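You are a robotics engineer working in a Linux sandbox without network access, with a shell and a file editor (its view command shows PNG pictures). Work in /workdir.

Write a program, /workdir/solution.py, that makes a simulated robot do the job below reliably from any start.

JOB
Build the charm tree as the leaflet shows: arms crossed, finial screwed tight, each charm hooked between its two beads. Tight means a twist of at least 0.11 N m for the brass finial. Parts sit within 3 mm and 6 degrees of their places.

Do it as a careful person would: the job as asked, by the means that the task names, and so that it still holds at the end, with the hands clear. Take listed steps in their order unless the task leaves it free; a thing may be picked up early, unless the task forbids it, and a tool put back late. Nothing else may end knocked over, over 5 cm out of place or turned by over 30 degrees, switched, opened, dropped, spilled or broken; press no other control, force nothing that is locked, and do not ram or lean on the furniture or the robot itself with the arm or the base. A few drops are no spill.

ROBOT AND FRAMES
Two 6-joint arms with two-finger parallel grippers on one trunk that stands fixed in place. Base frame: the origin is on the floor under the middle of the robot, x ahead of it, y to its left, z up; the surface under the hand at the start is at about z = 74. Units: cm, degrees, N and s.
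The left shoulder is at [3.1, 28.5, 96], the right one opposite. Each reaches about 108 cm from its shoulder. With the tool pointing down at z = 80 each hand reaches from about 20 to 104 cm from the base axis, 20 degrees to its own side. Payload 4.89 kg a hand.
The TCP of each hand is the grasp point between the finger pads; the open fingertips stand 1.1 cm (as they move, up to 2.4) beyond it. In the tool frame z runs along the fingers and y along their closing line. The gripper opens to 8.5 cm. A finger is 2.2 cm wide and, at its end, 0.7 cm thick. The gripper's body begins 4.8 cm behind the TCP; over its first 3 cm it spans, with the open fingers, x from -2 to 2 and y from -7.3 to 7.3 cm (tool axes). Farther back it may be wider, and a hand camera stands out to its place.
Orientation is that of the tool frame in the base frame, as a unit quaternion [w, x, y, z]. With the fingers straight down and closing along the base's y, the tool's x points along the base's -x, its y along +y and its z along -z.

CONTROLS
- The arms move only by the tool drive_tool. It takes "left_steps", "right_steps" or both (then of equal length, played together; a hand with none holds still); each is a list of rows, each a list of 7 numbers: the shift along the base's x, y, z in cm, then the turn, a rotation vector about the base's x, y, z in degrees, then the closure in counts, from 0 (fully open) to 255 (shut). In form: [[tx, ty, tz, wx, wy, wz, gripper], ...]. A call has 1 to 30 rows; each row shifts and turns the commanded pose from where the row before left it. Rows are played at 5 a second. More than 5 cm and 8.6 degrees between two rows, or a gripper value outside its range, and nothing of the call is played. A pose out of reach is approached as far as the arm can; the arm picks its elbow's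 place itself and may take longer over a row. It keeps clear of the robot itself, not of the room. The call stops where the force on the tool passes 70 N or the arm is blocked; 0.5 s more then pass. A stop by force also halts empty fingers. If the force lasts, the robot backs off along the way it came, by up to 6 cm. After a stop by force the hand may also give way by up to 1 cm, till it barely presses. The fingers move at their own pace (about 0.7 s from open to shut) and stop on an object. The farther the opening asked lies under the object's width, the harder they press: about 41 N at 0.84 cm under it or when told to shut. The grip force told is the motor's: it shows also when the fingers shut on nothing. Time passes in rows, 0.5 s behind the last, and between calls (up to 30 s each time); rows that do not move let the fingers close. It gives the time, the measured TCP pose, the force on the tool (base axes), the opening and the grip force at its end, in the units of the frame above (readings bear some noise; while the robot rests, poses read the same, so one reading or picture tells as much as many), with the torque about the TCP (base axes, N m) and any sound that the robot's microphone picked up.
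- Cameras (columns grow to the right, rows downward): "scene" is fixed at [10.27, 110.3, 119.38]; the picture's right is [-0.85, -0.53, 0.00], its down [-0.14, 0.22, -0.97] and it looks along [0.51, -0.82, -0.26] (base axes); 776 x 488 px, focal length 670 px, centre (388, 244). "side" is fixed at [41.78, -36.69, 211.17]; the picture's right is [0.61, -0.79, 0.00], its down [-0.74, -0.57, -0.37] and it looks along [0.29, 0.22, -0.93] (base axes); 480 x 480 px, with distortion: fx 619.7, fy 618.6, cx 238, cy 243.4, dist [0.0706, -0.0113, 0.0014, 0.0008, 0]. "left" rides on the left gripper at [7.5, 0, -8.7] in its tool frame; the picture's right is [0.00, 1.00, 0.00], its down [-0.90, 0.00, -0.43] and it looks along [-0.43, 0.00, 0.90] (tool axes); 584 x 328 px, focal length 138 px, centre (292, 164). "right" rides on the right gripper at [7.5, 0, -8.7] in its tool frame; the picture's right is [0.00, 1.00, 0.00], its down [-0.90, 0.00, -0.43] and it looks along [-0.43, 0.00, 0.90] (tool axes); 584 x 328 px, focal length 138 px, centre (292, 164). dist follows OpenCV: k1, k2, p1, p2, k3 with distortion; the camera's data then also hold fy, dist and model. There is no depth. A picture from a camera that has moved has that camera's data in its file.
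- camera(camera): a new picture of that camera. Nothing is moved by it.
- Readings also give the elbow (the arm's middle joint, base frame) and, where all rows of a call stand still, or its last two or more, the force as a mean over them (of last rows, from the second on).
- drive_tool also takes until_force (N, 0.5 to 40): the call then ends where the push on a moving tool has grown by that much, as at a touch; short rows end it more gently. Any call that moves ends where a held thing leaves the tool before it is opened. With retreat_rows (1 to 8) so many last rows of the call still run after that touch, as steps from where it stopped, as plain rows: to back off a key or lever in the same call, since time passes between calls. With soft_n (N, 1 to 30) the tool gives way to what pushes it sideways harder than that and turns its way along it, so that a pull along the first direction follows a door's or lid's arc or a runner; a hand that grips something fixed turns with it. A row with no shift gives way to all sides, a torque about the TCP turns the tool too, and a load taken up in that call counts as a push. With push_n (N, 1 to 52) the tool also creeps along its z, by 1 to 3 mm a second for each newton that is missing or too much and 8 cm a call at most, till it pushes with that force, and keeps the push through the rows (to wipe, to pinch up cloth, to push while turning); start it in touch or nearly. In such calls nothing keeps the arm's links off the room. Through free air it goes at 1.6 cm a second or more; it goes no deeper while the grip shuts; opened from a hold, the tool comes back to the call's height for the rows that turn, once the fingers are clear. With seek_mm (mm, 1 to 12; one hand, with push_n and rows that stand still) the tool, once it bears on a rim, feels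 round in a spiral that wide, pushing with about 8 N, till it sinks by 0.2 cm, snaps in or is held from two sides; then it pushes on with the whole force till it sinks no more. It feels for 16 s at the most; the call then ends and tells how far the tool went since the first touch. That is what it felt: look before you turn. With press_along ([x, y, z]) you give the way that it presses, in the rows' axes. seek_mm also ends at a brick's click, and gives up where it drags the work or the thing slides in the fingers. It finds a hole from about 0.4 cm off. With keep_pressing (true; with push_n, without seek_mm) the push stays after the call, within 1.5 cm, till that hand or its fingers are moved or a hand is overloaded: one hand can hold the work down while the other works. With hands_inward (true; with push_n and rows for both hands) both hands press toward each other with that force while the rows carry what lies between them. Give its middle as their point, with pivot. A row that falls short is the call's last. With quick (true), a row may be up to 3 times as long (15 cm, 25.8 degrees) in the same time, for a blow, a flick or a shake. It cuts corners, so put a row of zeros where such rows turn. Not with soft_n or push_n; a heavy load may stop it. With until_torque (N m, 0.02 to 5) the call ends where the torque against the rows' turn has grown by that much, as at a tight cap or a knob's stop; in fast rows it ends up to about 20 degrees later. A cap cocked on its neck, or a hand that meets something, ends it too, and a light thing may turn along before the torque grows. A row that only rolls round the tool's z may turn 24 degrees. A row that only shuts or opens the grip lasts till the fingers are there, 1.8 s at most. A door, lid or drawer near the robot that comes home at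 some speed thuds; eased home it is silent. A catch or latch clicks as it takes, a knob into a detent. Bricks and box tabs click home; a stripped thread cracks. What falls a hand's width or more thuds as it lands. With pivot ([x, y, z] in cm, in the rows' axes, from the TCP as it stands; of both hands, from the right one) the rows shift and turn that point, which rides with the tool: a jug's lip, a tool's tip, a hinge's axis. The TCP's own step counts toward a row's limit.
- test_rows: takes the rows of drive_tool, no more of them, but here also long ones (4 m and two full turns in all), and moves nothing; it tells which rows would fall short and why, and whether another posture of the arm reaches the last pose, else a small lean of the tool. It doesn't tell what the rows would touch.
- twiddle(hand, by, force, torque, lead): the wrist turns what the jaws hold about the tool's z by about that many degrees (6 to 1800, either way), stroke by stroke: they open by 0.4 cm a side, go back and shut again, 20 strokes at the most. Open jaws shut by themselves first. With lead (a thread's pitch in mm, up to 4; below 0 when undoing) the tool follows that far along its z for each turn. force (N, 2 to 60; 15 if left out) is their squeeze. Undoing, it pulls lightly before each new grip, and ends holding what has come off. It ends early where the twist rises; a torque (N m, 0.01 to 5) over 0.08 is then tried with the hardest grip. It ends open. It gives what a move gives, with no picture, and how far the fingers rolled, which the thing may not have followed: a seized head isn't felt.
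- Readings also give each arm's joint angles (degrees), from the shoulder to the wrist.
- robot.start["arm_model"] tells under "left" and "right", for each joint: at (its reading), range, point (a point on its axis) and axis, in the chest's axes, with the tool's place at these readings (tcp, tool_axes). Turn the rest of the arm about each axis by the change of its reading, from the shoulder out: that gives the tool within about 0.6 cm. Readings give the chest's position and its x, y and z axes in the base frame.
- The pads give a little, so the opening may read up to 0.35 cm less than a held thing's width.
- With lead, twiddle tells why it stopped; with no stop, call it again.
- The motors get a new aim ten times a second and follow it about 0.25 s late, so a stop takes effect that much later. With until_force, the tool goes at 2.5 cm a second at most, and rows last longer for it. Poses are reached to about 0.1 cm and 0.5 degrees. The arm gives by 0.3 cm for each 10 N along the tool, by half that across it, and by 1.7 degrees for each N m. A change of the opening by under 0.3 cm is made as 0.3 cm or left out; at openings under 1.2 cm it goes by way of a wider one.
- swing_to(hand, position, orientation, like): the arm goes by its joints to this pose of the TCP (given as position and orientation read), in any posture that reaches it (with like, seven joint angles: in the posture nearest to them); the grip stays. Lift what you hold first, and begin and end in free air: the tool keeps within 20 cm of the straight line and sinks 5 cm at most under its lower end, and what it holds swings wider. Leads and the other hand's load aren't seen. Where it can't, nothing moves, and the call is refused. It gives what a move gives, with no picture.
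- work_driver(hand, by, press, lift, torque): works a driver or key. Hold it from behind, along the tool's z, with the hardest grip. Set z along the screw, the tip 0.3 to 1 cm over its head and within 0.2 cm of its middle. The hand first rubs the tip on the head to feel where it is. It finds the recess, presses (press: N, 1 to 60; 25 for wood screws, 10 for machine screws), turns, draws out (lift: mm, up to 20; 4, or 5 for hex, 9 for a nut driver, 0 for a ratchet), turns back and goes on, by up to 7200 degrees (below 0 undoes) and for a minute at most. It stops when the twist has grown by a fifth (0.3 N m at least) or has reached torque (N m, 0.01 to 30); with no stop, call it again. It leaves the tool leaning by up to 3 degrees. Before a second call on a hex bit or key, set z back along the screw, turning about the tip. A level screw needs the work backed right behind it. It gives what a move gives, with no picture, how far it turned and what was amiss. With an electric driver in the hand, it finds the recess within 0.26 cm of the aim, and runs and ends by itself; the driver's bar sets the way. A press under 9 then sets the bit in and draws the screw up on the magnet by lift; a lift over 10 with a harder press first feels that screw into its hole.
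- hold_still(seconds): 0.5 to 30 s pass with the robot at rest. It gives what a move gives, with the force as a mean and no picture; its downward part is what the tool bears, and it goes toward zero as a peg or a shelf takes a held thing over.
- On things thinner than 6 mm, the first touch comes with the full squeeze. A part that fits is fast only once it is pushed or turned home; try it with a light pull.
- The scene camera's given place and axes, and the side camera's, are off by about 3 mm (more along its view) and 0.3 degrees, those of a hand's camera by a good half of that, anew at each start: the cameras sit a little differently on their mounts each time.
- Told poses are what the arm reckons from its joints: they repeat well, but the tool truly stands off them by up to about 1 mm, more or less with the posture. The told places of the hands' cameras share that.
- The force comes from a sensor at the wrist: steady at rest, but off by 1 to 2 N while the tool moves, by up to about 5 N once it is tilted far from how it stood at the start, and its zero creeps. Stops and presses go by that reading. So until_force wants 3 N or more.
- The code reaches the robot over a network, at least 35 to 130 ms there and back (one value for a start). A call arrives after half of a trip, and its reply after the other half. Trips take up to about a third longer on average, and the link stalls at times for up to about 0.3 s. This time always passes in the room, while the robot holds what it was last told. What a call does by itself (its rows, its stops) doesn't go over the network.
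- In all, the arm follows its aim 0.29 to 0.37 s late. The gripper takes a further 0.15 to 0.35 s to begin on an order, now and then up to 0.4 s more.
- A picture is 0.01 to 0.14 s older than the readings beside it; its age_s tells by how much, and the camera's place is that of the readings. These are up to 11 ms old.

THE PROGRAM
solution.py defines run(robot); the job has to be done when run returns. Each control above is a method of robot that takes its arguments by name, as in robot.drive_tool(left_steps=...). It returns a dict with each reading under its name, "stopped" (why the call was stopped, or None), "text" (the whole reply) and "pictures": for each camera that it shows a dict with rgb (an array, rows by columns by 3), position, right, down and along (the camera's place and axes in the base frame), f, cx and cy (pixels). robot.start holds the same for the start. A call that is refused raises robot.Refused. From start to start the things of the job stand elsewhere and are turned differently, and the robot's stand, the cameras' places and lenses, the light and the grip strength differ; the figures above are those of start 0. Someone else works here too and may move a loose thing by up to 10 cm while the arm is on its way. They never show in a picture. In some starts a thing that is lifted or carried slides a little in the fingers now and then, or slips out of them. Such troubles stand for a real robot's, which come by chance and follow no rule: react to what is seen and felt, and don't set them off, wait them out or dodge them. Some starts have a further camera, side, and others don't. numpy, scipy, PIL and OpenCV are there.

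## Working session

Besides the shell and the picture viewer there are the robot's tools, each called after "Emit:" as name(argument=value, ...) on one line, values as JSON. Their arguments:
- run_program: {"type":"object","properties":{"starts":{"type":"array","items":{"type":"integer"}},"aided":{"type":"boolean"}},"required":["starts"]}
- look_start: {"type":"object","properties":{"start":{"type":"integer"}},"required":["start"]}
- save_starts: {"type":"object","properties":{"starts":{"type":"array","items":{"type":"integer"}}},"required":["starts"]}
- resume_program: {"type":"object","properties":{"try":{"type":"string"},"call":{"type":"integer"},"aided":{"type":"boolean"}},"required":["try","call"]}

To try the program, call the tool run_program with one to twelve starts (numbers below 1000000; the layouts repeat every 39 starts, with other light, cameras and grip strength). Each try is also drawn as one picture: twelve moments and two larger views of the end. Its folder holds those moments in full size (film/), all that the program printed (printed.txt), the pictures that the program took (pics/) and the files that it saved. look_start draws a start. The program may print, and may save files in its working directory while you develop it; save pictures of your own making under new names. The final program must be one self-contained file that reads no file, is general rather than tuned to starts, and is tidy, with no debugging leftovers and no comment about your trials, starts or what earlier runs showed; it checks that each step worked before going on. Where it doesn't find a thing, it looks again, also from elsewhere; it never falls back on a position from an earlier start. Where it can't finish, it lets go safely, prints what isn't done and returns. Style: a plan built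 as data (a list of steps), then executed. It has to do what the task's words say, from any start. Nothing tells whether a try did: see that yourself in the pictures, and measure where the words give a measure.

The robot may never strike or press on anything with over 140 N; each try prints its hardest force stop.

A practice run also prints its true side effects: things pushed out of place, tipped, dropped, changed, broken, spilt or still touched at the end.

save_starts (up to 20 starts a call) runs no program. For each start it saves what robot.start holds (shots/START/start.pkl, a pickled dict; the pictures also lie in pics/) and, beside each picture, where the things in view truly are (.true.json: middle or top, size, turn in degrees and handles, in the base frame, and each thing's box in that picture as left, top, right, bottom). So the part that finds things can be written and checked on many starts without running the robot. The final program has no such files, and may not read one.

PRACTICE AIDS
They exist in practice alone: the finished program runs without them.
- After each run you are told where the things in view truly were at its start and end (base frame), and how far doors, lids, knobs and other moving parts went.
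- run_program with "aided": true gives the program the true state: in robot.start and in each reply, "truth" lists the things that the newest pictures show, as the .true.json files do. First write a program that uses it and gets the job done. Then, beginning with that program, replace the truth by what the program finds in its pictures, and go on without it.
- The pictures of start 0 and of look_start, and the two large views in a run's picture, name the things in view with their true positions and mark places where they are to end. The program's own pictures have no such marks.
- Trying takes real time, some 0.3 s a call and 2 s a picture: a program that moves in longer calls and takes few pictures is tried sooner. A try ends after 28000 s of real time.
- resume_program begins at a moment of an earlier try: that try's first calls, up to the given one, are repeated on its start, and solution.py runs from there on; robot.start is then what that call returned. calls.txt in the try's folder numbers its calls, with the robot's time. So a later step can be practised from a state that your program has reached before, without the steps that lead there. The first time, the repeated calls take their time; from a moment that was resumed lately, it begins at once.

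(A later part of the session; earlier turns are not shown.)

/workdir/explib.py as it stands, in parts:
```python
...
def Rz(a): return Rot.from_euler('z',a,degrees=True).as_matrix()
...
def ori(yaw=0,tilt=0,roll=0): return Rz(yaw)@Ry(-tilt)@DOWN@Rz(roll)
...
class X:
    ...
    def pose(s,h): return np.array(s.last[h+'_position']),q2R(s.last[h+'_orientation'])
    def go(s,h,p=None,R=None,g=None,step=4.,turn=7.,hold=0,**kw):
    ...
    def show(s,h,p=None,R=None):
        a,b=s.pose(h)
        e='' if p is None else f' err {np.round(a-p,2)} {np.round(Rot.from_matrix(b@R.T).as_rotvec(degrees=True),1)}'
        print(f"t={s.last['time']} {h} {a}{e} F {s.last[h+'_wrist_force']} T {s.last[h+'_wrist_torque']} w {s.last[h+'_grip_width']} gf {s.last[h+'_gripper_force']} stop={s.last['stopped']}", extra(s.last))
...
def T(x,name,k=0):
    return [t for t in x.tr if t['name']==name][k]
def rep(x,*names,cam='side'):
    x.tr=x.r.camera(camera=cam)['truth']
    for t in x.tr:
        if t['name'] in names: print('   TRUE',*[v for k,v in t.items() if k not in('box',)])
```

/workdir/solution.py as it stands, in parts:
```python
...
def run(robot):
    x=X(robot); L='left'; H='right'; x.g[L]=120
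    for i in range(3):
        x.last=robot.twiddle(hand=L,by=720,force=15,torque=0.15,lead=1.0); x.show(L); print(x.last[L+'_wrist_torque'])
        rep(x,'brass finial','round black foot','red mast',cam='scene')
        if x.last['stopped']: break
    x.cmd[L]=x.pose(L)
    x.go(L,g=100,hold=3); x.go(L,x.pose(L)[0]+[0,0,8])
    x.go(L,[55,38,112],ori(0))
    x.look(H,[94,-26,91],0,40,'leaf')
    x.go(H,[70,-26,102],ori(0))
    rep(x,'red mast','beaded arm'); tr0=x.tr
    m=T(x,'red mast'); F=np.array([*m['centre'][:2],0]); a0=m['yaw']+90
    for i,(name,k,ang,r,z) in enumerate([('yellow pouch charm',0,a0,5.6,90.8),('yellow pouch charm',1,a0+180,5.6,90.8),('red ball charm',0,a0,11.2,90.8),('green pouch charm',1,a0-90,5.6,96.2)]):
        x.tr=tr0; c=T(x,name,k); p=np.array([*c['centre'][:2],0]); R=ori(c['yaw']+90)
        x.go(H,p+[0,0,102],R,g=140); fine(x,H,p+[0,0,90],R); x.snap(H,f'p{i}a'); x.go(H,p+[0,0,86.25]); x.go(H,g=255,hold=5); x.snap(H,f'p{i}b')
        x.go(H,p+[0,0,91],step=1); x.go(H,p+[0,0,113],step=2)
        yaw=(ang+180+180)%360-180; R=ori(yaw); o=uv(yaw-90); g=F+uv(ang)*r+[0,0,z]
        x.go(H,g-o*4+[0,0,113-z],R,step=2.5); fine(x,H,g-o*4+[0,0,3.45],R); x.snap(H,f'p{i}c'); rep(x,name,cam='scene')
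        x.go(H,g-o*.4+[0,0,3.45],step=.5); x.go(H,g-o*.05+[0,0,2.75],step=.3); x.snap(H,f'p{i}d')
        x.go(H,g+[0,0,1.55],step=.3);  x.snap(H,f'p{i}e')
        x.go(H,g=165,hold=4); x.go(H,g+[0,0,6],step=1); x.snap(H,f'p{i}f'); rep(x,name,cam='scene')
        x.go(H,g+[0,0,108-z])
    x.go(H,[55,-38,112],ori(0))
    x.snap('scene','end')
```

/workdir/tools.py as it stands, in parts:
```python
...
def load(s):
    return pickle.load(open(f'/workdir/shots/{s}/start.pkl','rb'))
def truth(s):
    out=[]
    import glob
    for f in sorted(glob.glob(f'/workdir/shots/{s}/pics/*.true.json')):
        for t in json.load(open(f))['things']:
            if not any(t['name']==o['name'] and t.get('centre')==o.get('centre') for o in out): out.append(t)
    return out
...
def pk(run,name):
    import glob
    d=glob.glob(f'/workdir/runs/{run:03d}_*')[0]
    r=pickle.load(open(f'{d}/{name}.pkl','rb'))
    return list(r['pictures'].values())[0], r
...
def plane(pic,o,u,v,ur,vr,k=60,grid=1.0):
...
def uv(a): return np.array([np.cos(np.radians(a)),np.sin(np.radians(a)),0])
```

View /workdir/v/a.png

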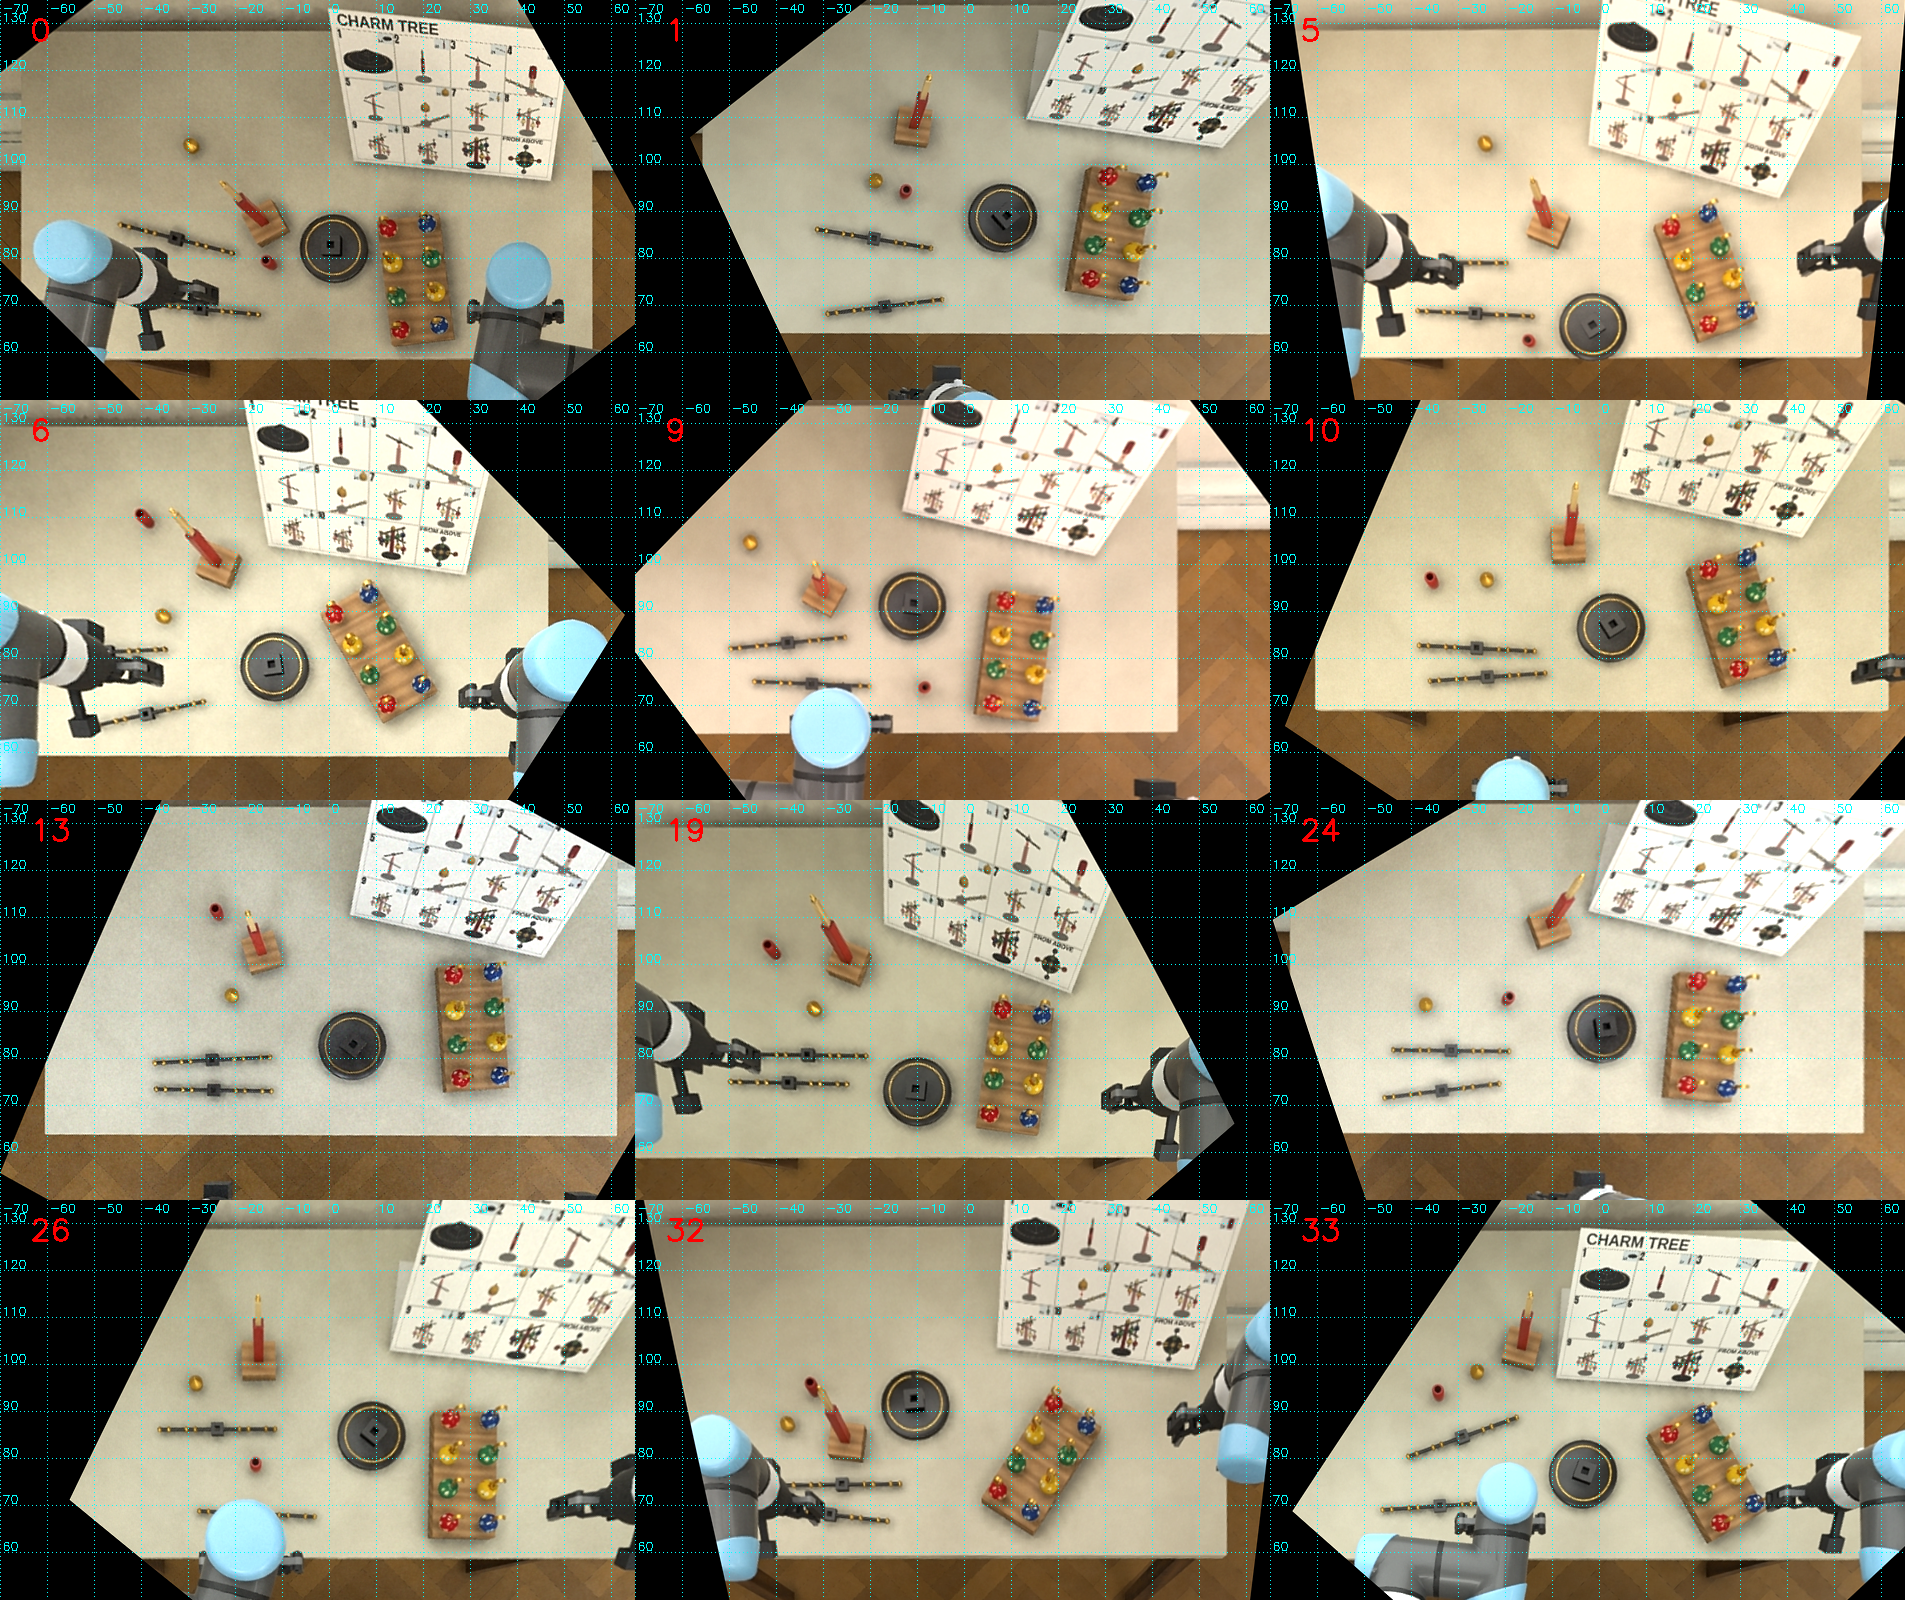

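```bash
cd /workdir
cat > body.py <<'E'
def quiet(x,*a,**k):
    import io,contextlib
    with contextlib.redirect_stdout(io.StringIO()): return x.go(*a,**k)
def fine(x,h,p,R):
    quiet(x,h,p,R,hold=1)
    for i in range(2):
        if np.abs(x.pose(h)[0]-p).max()>.035: x.cmd[h]=x.pose(h); quiet(x,h,p,R,hold=1)
def probe(x,F,z0,z1,R,name,offs,force=6):
    L='left'
    for dx,dy,yaw in offs:
        fine(x,L,F+[dx,dy,z0],Rz(yaw)@R); p0=x.pose(L)[0]
        r=quiet(x,L,F+[dx,dy,z1],step=.2,until_force=force)
        print(name,(dx,dy,yaw),'at',np.round(p0-F,2)[:2],'->',np.round(x.pose(L)[0]-F,2),'STOP' if r['stopped'] else 'in',r['left_wrist_force'])
        quiet(x,L,x.cmd[L][0]*[1,1,0]+[0,0,z0],step=.5)
def run(robot):
    x=X(robot); x.tr=robot.start['truth']; tr0=x.tr
    L='left'; go=lambda *a,**k: quiet(x,*a,**k)
    go('right',[55,-38,112]); go(L,[62,10,100])
    f=T(x,'round black foot'); c=np.array(f['centre']); R=ori(f['yaw']-90)
    go(L,[c[0],c[1],86],R,g=60); fine(x,L,[c[0],c[1],78.4],R); go(L,g=255,hold=5); go(L,[c[0],c[1],79.0],R,hold=1)
    F=np.array([70,1.,0])
    go(L,F+[0,0,79.0],ori(0),step=1,hold=2); fine(x,L,F+[0,0,78.6],ori(0)); go(L,F+[0,0,78.4],step=.3); go(L,g=60,hold=4)
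    go(L,F+[0,0,100]); go(L,[66,18,100],ori(8,45))
    m=T(x,'red mast'); c=np.array(m['centre']); R=ori(m['yaw']+90,45); p=np.array([c[0],c[1],85.])
    go(L,p-R[:,2]*8,R,g=100); fine(x,L,p,R); go(L,g=255,hold=5); go(L,p+[0,0,8],step=1)
    R=ori(0,45); go(L,F+[0,0,92],R,hold=1)
    O=[(0,0,0),(.1,0,0),(.2,0,0),(-.2,0,0),(0,.1,0),(0,.2,0),(0,-.2,0),(.3,0,0),(0,.3,0),(0,0,3),(0,0,6)]
    probe(x,F,88.4,86.6,R,'mast',O)
    rep(x,'red mast','round black foot')
    fine(x,L,F+[0,0,88.4],R); go(L,F+[0,0,85],step=.3,until_force=6); x.show(L)
    go(L,g=100,hold=3); go(L,x.pose(L)[0]-x.pose(L)[1][:,2]*10); go(L,[58,18,105],ori(0))
    x.tr=tr0; a=T(x,'beaded arm',0); c=np.array(a['centre']); R=ori(a['yaw'])
    go(L,[c[0],c[1],90],R,g=110); fine(x,L,[c[0],c[1],76.5],R); go(L,g=255,hold=5); go(L,[c[0],c[1],106]); R=ori(-90); go(L,F+[0,0,106],R)
    probe(x,F,101,98,R,'arm',O)
    rep(x,'red mast','beaded arm')
    fine(x,L,F+[0,0,101],R); go(L,F+[0,0,93.3],step=.3,until_force=6); x.show(L); go(L,g=100,hold=3); go(L,F+[0,0,106])
    x.tr=tr0; a=T(x,'red spacer',0); c=np.array(a['centre']); R=ori(0)
    go(L,[c[0]-8,c[1],100],R,g=110); go(L,[c[0],c[1],85]); fine(x,L,[c[0],c[1],78.3],R); go(L,g=255,hold=5)
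    go(L,[c[0]-3,c[1],88]);go(L,[c[0]-12,c[1],100]); go(L,[75,30,106]); go(L,F+[0,0,106])
    probe(x,F,103,100,R,'spacer',O[:-2])
    fine(x,L,F+[0,0,103],R); go(L,F+[0,0,95],step=.3,until_force=8); x.show(L); go(L,g=100,hold=3); go(L,F+[0,0,106])
    x.tr=tr0; a=T(x,'beaded arm',1); c=np.array(a['centre']); R=ori(a['yaw'])
    go(L,[c[0],c[1],106],R,g=110); fine(x,L,[c[0],c[1],76.5],R); go(L,g=255,hold=5); go(L,[c[0],c[1],106]); R=ori(0); go(L,F+[0,0,106],R)
    fine(x,L,F+[0,0,101],R); go(L,F+[0,0,97],step=.3,until_force=8); x.show(L); go(L,g=100,hold=3); go(L,F+[0,0,106])
    x.tr=tr0; a=T(x,'brass finial',0); c=np.array(a['centre']); R=ori(0)
    go(L,[c[0],c[1],106],R,g=110); fine(x,L,[c[0],c[1],76.6],R); go(L,g=255,hold=5); go(L,[c[0],c[1],106]); go(L,F+[0,0,106],R)
    probe(x,F,101.2,99,R,'finial',O[:-2],4)
    rep(x,'red mast','brass finial','beaded arm')
    fine(x,L,F+[0,0,101.2],R); go(L,F+[0,0,99],step=.2,until_force=4); x.show(L)
E
cat explib.py body.py > solution.py
```

```text
(no output)
```

Emit:
run_program(starts=[16], aided=true)

```text
start 16: the program ran to its end; ended at 430 s after 263 calls; force stops 0; side effects: tree finial is still touched; picture: runs/007_start16/film.png
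truly, at the start (base frame, cm): round black foot middle [69.8, -1.1, 75.8], turned 99.0 degrees; red mast middle [85.5, 18.6, 85.8], turned -82.0 degrees; beaded arm middle [65.2, 26.1, 74.7], turned -97.0 degrees; beaded arm middle [74.7, 28.1, 74.7], turned -84.0 degrees; red spacer middle [93.2, 38.7, 76.0], turned -175.0 degrees; yellow pouch charm middle [79.6, -19.0, 79.9], turned -87.0 degrees; yellow pouch charm middle [73.1, -27.4, 79.9], turned -87.0 degrees; red ball charm middle [65.6, -19.9, 79.9], turned -87.0 degrees; red ball charm middle [86.6, -18.6, 79.9], turned -87.0 degrees; green pouch charm middle [80.0, -27.0, 79.9], turned -87.0 degrees; green pouch charm middle [72.6, -19.5, 79.9], turned -87.0 degrees; blue ball charm middle [66.1, -27.9, 79.9], turned -87.0 degrees; blue ball charm middle [87.0, -26.6, 79.9], turned -87.0 degrees; brass finial middle [81.3, 31.0, 75.7], turned -35.0 degrees; charm block middle [76.3, -23.2, 75.5], turned -87.0 degrees; mast block middle [85.5, 18.6, 75.3], turned -82.0 degrees
truly, at the end (base frame, cm): round black foot middle [70.0, 1.0, 75.8], turned 90.0 degrees; red mast middle [70.0, 1.0, 86.9], turned -88.0 degrees; beaded arm middle [70.0, 1.0, 90.8], turned -88.0 degrees; beaded arm middle [70.0, 1.0, 96.2], turned 2.0 degrees; red spacer middle [70.0, 1.0, 93.5], turned -178.0 degrees; yellow pouch charm middle [79.6, -19.0, 79.9], turned -87.0 degrees; yellow pouch charm middle [73.1, -27.4, 79.9], turned -87.0 degrees; red ball charm middle [65.6, -19.9, 79.9], turned -87.0 degrees; red ball charm middle [86.6, -18.6, 79.9], turned -87.0 degrees; green pouch charm middle [80.0, -27.0, 79.9], turned -87.0 degrees; green pouch charm middle [72.6, -19.5, 79.9], turned -87.0 degrees; blue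 ball charm middle [66.1, -27.9, 79.9], turned -87.0 degrees; blue ball charm middle [87.0, -26.6, 79.9], turned -87.0 degrees; brass finial middle [70.0, 1.1, 99.2], turned -30.0 degrees; mast block middle [85.5, 18.6, 75.3], turned -82.0 degrees; charm block middle [76.3, -23.2, 75.5], turned -87.0 degrees
28] -> [1.0000e-01 2.6000e-01 1.0085e+02] STOP [0.0, -0.5, 0.8]
t=324.6 left [69.96  0.98 95.54] F [0.6, -0.1, 0.2] T [0.01, 0.09, 0.0] w 2.35 gf 25.0 stop=stopped in row 27 (left hand): the force on the tool changed by as much as was asked; the commanded pose now lies on the row's line, as far along as the tool got ["stopped in row 27 (left hand): the force on the tool changed by as much as was asked; the commanded pose now lies on the row's line, as far along as the tool got"]
t=348.4 left [70.03  0.99 97.93] F [0.6, -0.5, 0.7] T [0.09, 0.05, 0.0] w 2.59 gf 25.2 stop=stopped in row 14 (left hand): the force on the tool changed by as much as was asked; the commanded pose now lies on the row's line, as far along as the tool got ["stopped in row 14 (left hand): the force on the tool changed by as much as was asked; the commanded pose now lies on the row's line, as far along as the tool got"]
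finial (0, 0, 0) at [-0.03  0.  ] -> [-1.0000e-02  0.0000e+00  1.0012e+02] STOP [0.1, -0.7, 0.3]
finial (0.1, 0, 0) at [0.09 0.06] -> [1.3000e-01 1.0000e-02 1.0014e+02] STOP [-0.2, -0.5, 0.7]
finial (0.2, 0, 0) at [ 0.25 -0.03] -> [ 1.9000e-01 -4.0000e-02  1.0013e+02] STOP [-0.1, 0.0, 0.2]
finial (-0.2, 0, 0) at [-0.25 -0.04] -> [-1.9000e-01 -5.0000e-02  1.0013e+02] STOP [0.6, -0.6, 0.3]
finial (0, 0.1, 0) at [-0.03  0.09] -> [-4.0000e-02  1.4000e-01  1.0015e+02] STOP [0.1, -0.3, 0.4]
finial (0, 0.2, 0) at [-0.05  0.17] -> [  0.     0.16 100.17] STOP [1.0, -1.3, -2.1]
finial (0, -0.2, 0) at [-0.04 -0.23] -> [-4.0000e-02 -1.6000e-01  1.0018e+02] STOP [0.2, 0.4, -2.1]
finial (0.3, 0, 0) at [ 0.3  -0.02] -> [ 3.0000e-01 -4.0000e-02  1.0019e+02] STOP [0.5, -0.8, 0.2]
finial (0, 0.3, 0) at [-0.01  0.28] -> [-2.0000e-02  2.8000e-01  1.0022e+02] STOP [0.8, -1.2, -0.2]
   TRUE red mast [70.0, 1.2, 87.8] [2.0, 2.0, 22.3] -89.0 1 [76.6, 99.0]
   TRUE beaded arm [70.0, 1.2, 91.8] [25.2, 2.6, 1.4] -89.0 1 [90.9, 92.6]
   TRUE beaded arm [70.0, 1.3, 97.2] [25.2, 2.6, 1.4] 1.0 1 [96.4, 97.9]
   TRUE brass finial [70.0, 1.3, 100.1] [3.0, 3.0, 3.4] -31.0 1 [98.4, 101.9]
t=429.7 left [ 69.99   1.05 100.24] F [0.0, -0.2, -1.7] T [0.21, 0.01, 0.01] w 2.95 gf 24.4 stop=stopped in row 8 (left hand): the force on the tool changed by as much as was asked; the commanded pose now lies on the row's line, as far along as the tool got ["stopped in row 8 (left hand): the force on the tool changed by as much as was asked; the commanded pose now lies on the row's line, as far along as the tool got"]
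```

```bash
cd /workdir; cut -c1-140 runs/007_start16/printed.txt
```

```text
mast (0, 0, 0) at [ 0.02 -0.01] -> [ 3.000e-02 -1.000e-02  8.657e+01] in [-2.2, -1.1, -1.1]
mast (0.1, 0, 0) at [0.06 0.  ] -> [ 6.000e-02 -4.000e-02  8.668e+01] in [-3.5, -1.9, -0.5]
mast (0.2, 0, 0) at [ 0.18 -0.05] -> [ 1.400e-01 -3.000e-02  8.788e+01] STOP [-2.2, -1.3, 0.2]
mast (-0.2, 0, 0) at [-0.19  0.08] -> [-1.600e-01  5.000e-02  8.791e+01] STOP [-2.5, -1.0, -0.1]
mast (0, 0.1, 0) at [0.01 0.15] -> [1.000e-02 6.000e-02 8.667e+01] in [-1.9, -2.1, -1.4]
mast (0, 0.2, 0) at [0.   0.17] -> [1.000e-02 1.300e-01 8.663e+01] in [-1.9, -3.6, -0.5]
mast (0, -0.2, 0) at [ 0.02 -0.17] -> [ 0.   -0.19 88.19] STOP [-1.7, -1.1, 0.0]
mast (0.3, 0, 0) at [0.27 0.03] -> [2.700e-01 2.000e-02 8.818e+01] STOP [-2.0, -0.9, -0.1]
mast (0, 0.3, 0) at [-0.04  0.24] -> [-2.000e-02  2.300e-01  8.818e+01] STOP [-1.5, -1.3, -0.2]
mast (0, 0, 3) at [-0.03 -0.08] -> [-7.000e-02 -4.000e-02  8.806e+01] STOP [-2.3, -0.3, -0.5]
mast (0, 0, 6) at [-0.04 -0.02] -> [-2.000e-02  2.000e-02  8.804e+01] STOP [-1.7, -1.0, -0.6]
   TRUE round black foot [70.0, 1.0, 75.8] [14.4, 14.4, 3.6] 90.0 0 [74.0, 77.6]
   TRUE red mast [70.0, 1.0, 89.0] [2.0, 2.0, 22.3] -84.0 0 [77.9, 100.2]
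t=105.5 left [70.    1.04 86.28] F [-1.4, -1.2, -0.5] T [0.09, -0.26, 0.11] w 1.99 gf 24.8 stop=stopped in row 10 (left hand): the force on 
arm (0, 0, 0) at [-0.02 -0.07] -> [ 1.000e-02 -5.000e-02  9.792e+01] in [0.6, -0.6, -0.2]
arm (0.1, 0, 0) at [0.08 0.  ] -> [ 1.200e-01 -3.000e-02  9.805e+01] in [-0.3, -0.3, -0.2]
arm (0.2, 0, 0) at [0.2 0. ] -> [2.000e-01 1.000e-02 9.803e+01] in [0.2, -0.3, 0.0]
arm (-0.2, 0, 0) at [-0.2   0.11] -> [-1.700e-01  5.000e-02  9.928e+01] STOP [-0.1, -0.8, 1.4]
arm (0, 0.1, 0) at [-0.01  0.13] -> [4.000e-02 8.000e-02 9.796e+01] in [-0.1, -0.9, -0.3]
arm (0, 0.2, 0) at [-0.03  0.18] -> [1.0e-02 1.9e-01 9.8e+01] in [0.5, -0.9, -0.3]
arm (0, -0.2, 0) at [ 0.04 -0.19] -> [ 8.00e-02 -2.20e-01  9.93e+01] STOP [0.2, -0.1, 0.9]
arm (0.3, 0, 0) at [ 0.28 -0.01] -> [ 2.800e-01 -2.000e-02  9.929e+01] STOP [-0.2, -0.2, 1.1]
arm (0, 0.3, 0) at [-0.01  0.29] -> [-1.000e-02  2.700e-01  9.929e+01] STOP [0.0, -0.1, 1.7]
arm (0, 0, 3) at [-0.03 -0.08] -> [-5.000e-02  2.000e-02  9.798e+01] in [-0.3, -1.0, 0.0]
arm (0, 0, 6) at [-0.03  0.02] -> [ 4.000e-02 -2.000e-02  9.914e+01] STOP [0.3, -0.8, 0.8]
   TRUE red mast [70.0, 1.0, 86.8] [2.0, 2.0, 22.3] -89.0 0 [75.7, 98.0]
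   TRUE beaded arm [69.9, 0.9, 99.2] [25.2, 2.6, 1.4] -84.0 1 [98.4, 100.0]
   TRUE beaded arm [74.7, 28.1, 74.7] [25.2, 2.6, 1.4] -84.0 0 [74.0, 75.4]
t=220.4 left [69.97  1.04 93.14] F [0.7, -0.8, -0.4] T [0.11, 0.1, 0.0] w 2.59 gf 24.8 stop=None 
spacer (0, 0, 0) at [0.01 0.06] -> [1.000e-02 6.000e-02 9.996e+01] in [0.1, -1.0, -0.2]
spacer (0.1, 0, 0) at [ 0.16 -0.02] -> [1.600e-01 1.000e-02 9.998e+01] in [0.3, -0.3, 0.3]
spacer (0.2, 0, 0) at [0.23 0.04] -> [2.4000e-01 2.0000e-02 1.0105e+02] STOP [-0.2, -0.5, 0.9]
spacer (-0.2, 0, 0) at [-0.16 -0.05] -> [-1.3000e-01 -4.0000e-02  1.0109e+02] STOP [0.4, -0.5, 1.3]
spacer (0, 0.1, 0) at [-0.04  0.15] -> [-3.000e-02  1.500e-01  9.997e+01] in [0.4, -0.4, -0.2]
spacer (0, 0.2, 0) at [-0.04  0.12] -> [-2.000e-02  1.100e-01  9.997e+01] in [0.0, -0.5, 0.0]
spacer (0, -0.2, 0) at [-0.03 -0.17] -> [-2.0000e-02 -1.7000e-01  1.0073e+02] STOP [0.4, -0.8, 1.1]
spacer (0.3, 0, 0) at [0.25 0.02] -> [2.3000e-01 2.0000e-02 1.0074e+02] STOP [0.1, -0.6, 0.9]
spacer (0, 0.3, 0) at [0.09 0.28] -> [1.0000e-01 2.6000e-01 1.0085e+02] STOP [0.0, -0.5, 0.8]
t=324.6 left [69.96  0.98 95.54] F [0.6, -0.1, 0.2] T [0.01, 0.09, 0.0] w 2.35 gf 25.0 stop=stopped in row 27 (left hand): the force on the 
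t=348.4 left [70.03  0.99 97.93] F [0.6, -0.5, 0.7] T [0.09, 0.05, 0.0] w 2.59 gf 25.2 stop=stopped in row 14 (left hand): the force on the 
finial (0, 0, 0) at [-0.03  0.  ] -> [-1.0000e-02  0.0000e+00  1.0012e+02] STOP [0.1, -0.7, 0.3]
finial (0.1, 0, 0) at [0.09 0.06] -> [1.3000e-01 1.0000e-02 1.0014e+02] STOP [-0.2, -0.5, 0.7]
finial (0.2, 0, 0) at [ 0.25 -0.03] -> [ 1.9000e-01 -4.0000e-02  1.0013e+02] STOP [-0.1, 0.0, 0.2]
finial (-0.2, 0, 0) at [-0.25 -0.04] -> [-1.9000e-01 -5.0000e-02  1.0013e+02] STOP [0.6, -0.6, 0.3]
finial (0, 0.1, 0) at [-0.03  0.09] -> [-4.0000e-02  1.4000e-01  1.0015e+02] STOP [0.1, -0.3, 0.4]
finial (0, 0.2, 0) at [-0.05  0.17] -> [  0.     0.16 100.17] STOP [1.0, -1.3, -2.1]
finial (0, -0.2, 0) at [-0.04 -0.23] -> [-4.0000e-02 -1.6000e-01  1.0018e+02] STOP [0.2, 0.4, -2.1]
finial (0.3, 0, 0) at [ 0.3  -0.02] -> [ 3.0000e-01 -4.0000e-02  1.0019e+02] STOP [0.5, -0.8, 0.2]
finial (0, 0.3, 0) at [-0.01  0.28] -> [-2.0000e-02  2.8000e-01  1.0022e+02] STOP [0.8, -1.2, -0.2]
   TRUE red mast [70.0, 1.2, 87.8] [2.0, 2.0, 22.3] -89.0 1 [76.6, 99.0]
   TRUE beaded arm [70.0, 1.2, 91.8] [25.2, 2.6, 1.4] -89.0 1 [90.9, 92.6]
   TRUE beaded arm [70.0, 1.3, 97.2] [25.2, 2.6, 1.4] 1.0 1 [96.4, 97.9]
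   TRUE brass finial [70.0, 1.3, 100.1] [3.0, 3.0, 3.4] -31.0 1 [98.4, 101.9]
t=429.7 left [ 69.99   1.05 100.24] F [0.0, -0.2, -1.7] T [0.21, 0.01, 0.01] w 2.95 gf 24.4 stop=stopped in row 8 (left hand): the force on 
```

```bash
cd /workdir
df -h /workdir | tail -1; python3 -c "
from tools import *
def sv(s,name,ur,vr,k,i=0):
    d=load(s); p=d['pictures']['scene']; t=[t for t in truth(s) if t['name'].startswith(name)][i]; c=np.array([*t['centre'][:2],74])
    v=c-p['position']; v[2]=0; v/=np.linalg.norm(v); print(s,name,np.degrees(np.arctan2(p['position'][2]-76,np.linalg.norm((c-p['position'])[:2]))))
    return plane(p,c,[v[1],-v[0],0],[0,0,1],ur,vr,k)
a=[sv(9,'brass',(-2.5,2.5),(-1,5),80),sv(37,'brass',(-2.5,2.5),(-1,5),80),sv(37,'red sp',(-2.5,2.5),(-1,5),80),plane(pk(5,'n')[0],[81.2,31,74],[0,-1,0],[0,0,1],(-2.5,2.5),(-1,5),80)]
b=[sv(37,'round',(-9,9),(-3,5),50),plane(pk(4,'foot1')[0],[69.8,-1.1,75.6],uv(99),uv(189),(-9,9),(-4,4),50)]
W=Image.new('RGB',(1800,880))
for i,x in enumerate(a): W.paste(Image.fromarray(x),(i*400,0))
for i,x in enumerate(b): W.paste(Image.fromarray(x),(i*900,480))
W.save('v/a.png')
"
```

```text
/dev/vda        252G  1.7G   80G   3% /
9 brass 13.314260327981094
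37 brass 20.201116995262137
37 red sp 21.316149646057465
37 round 17.87964275827035
```

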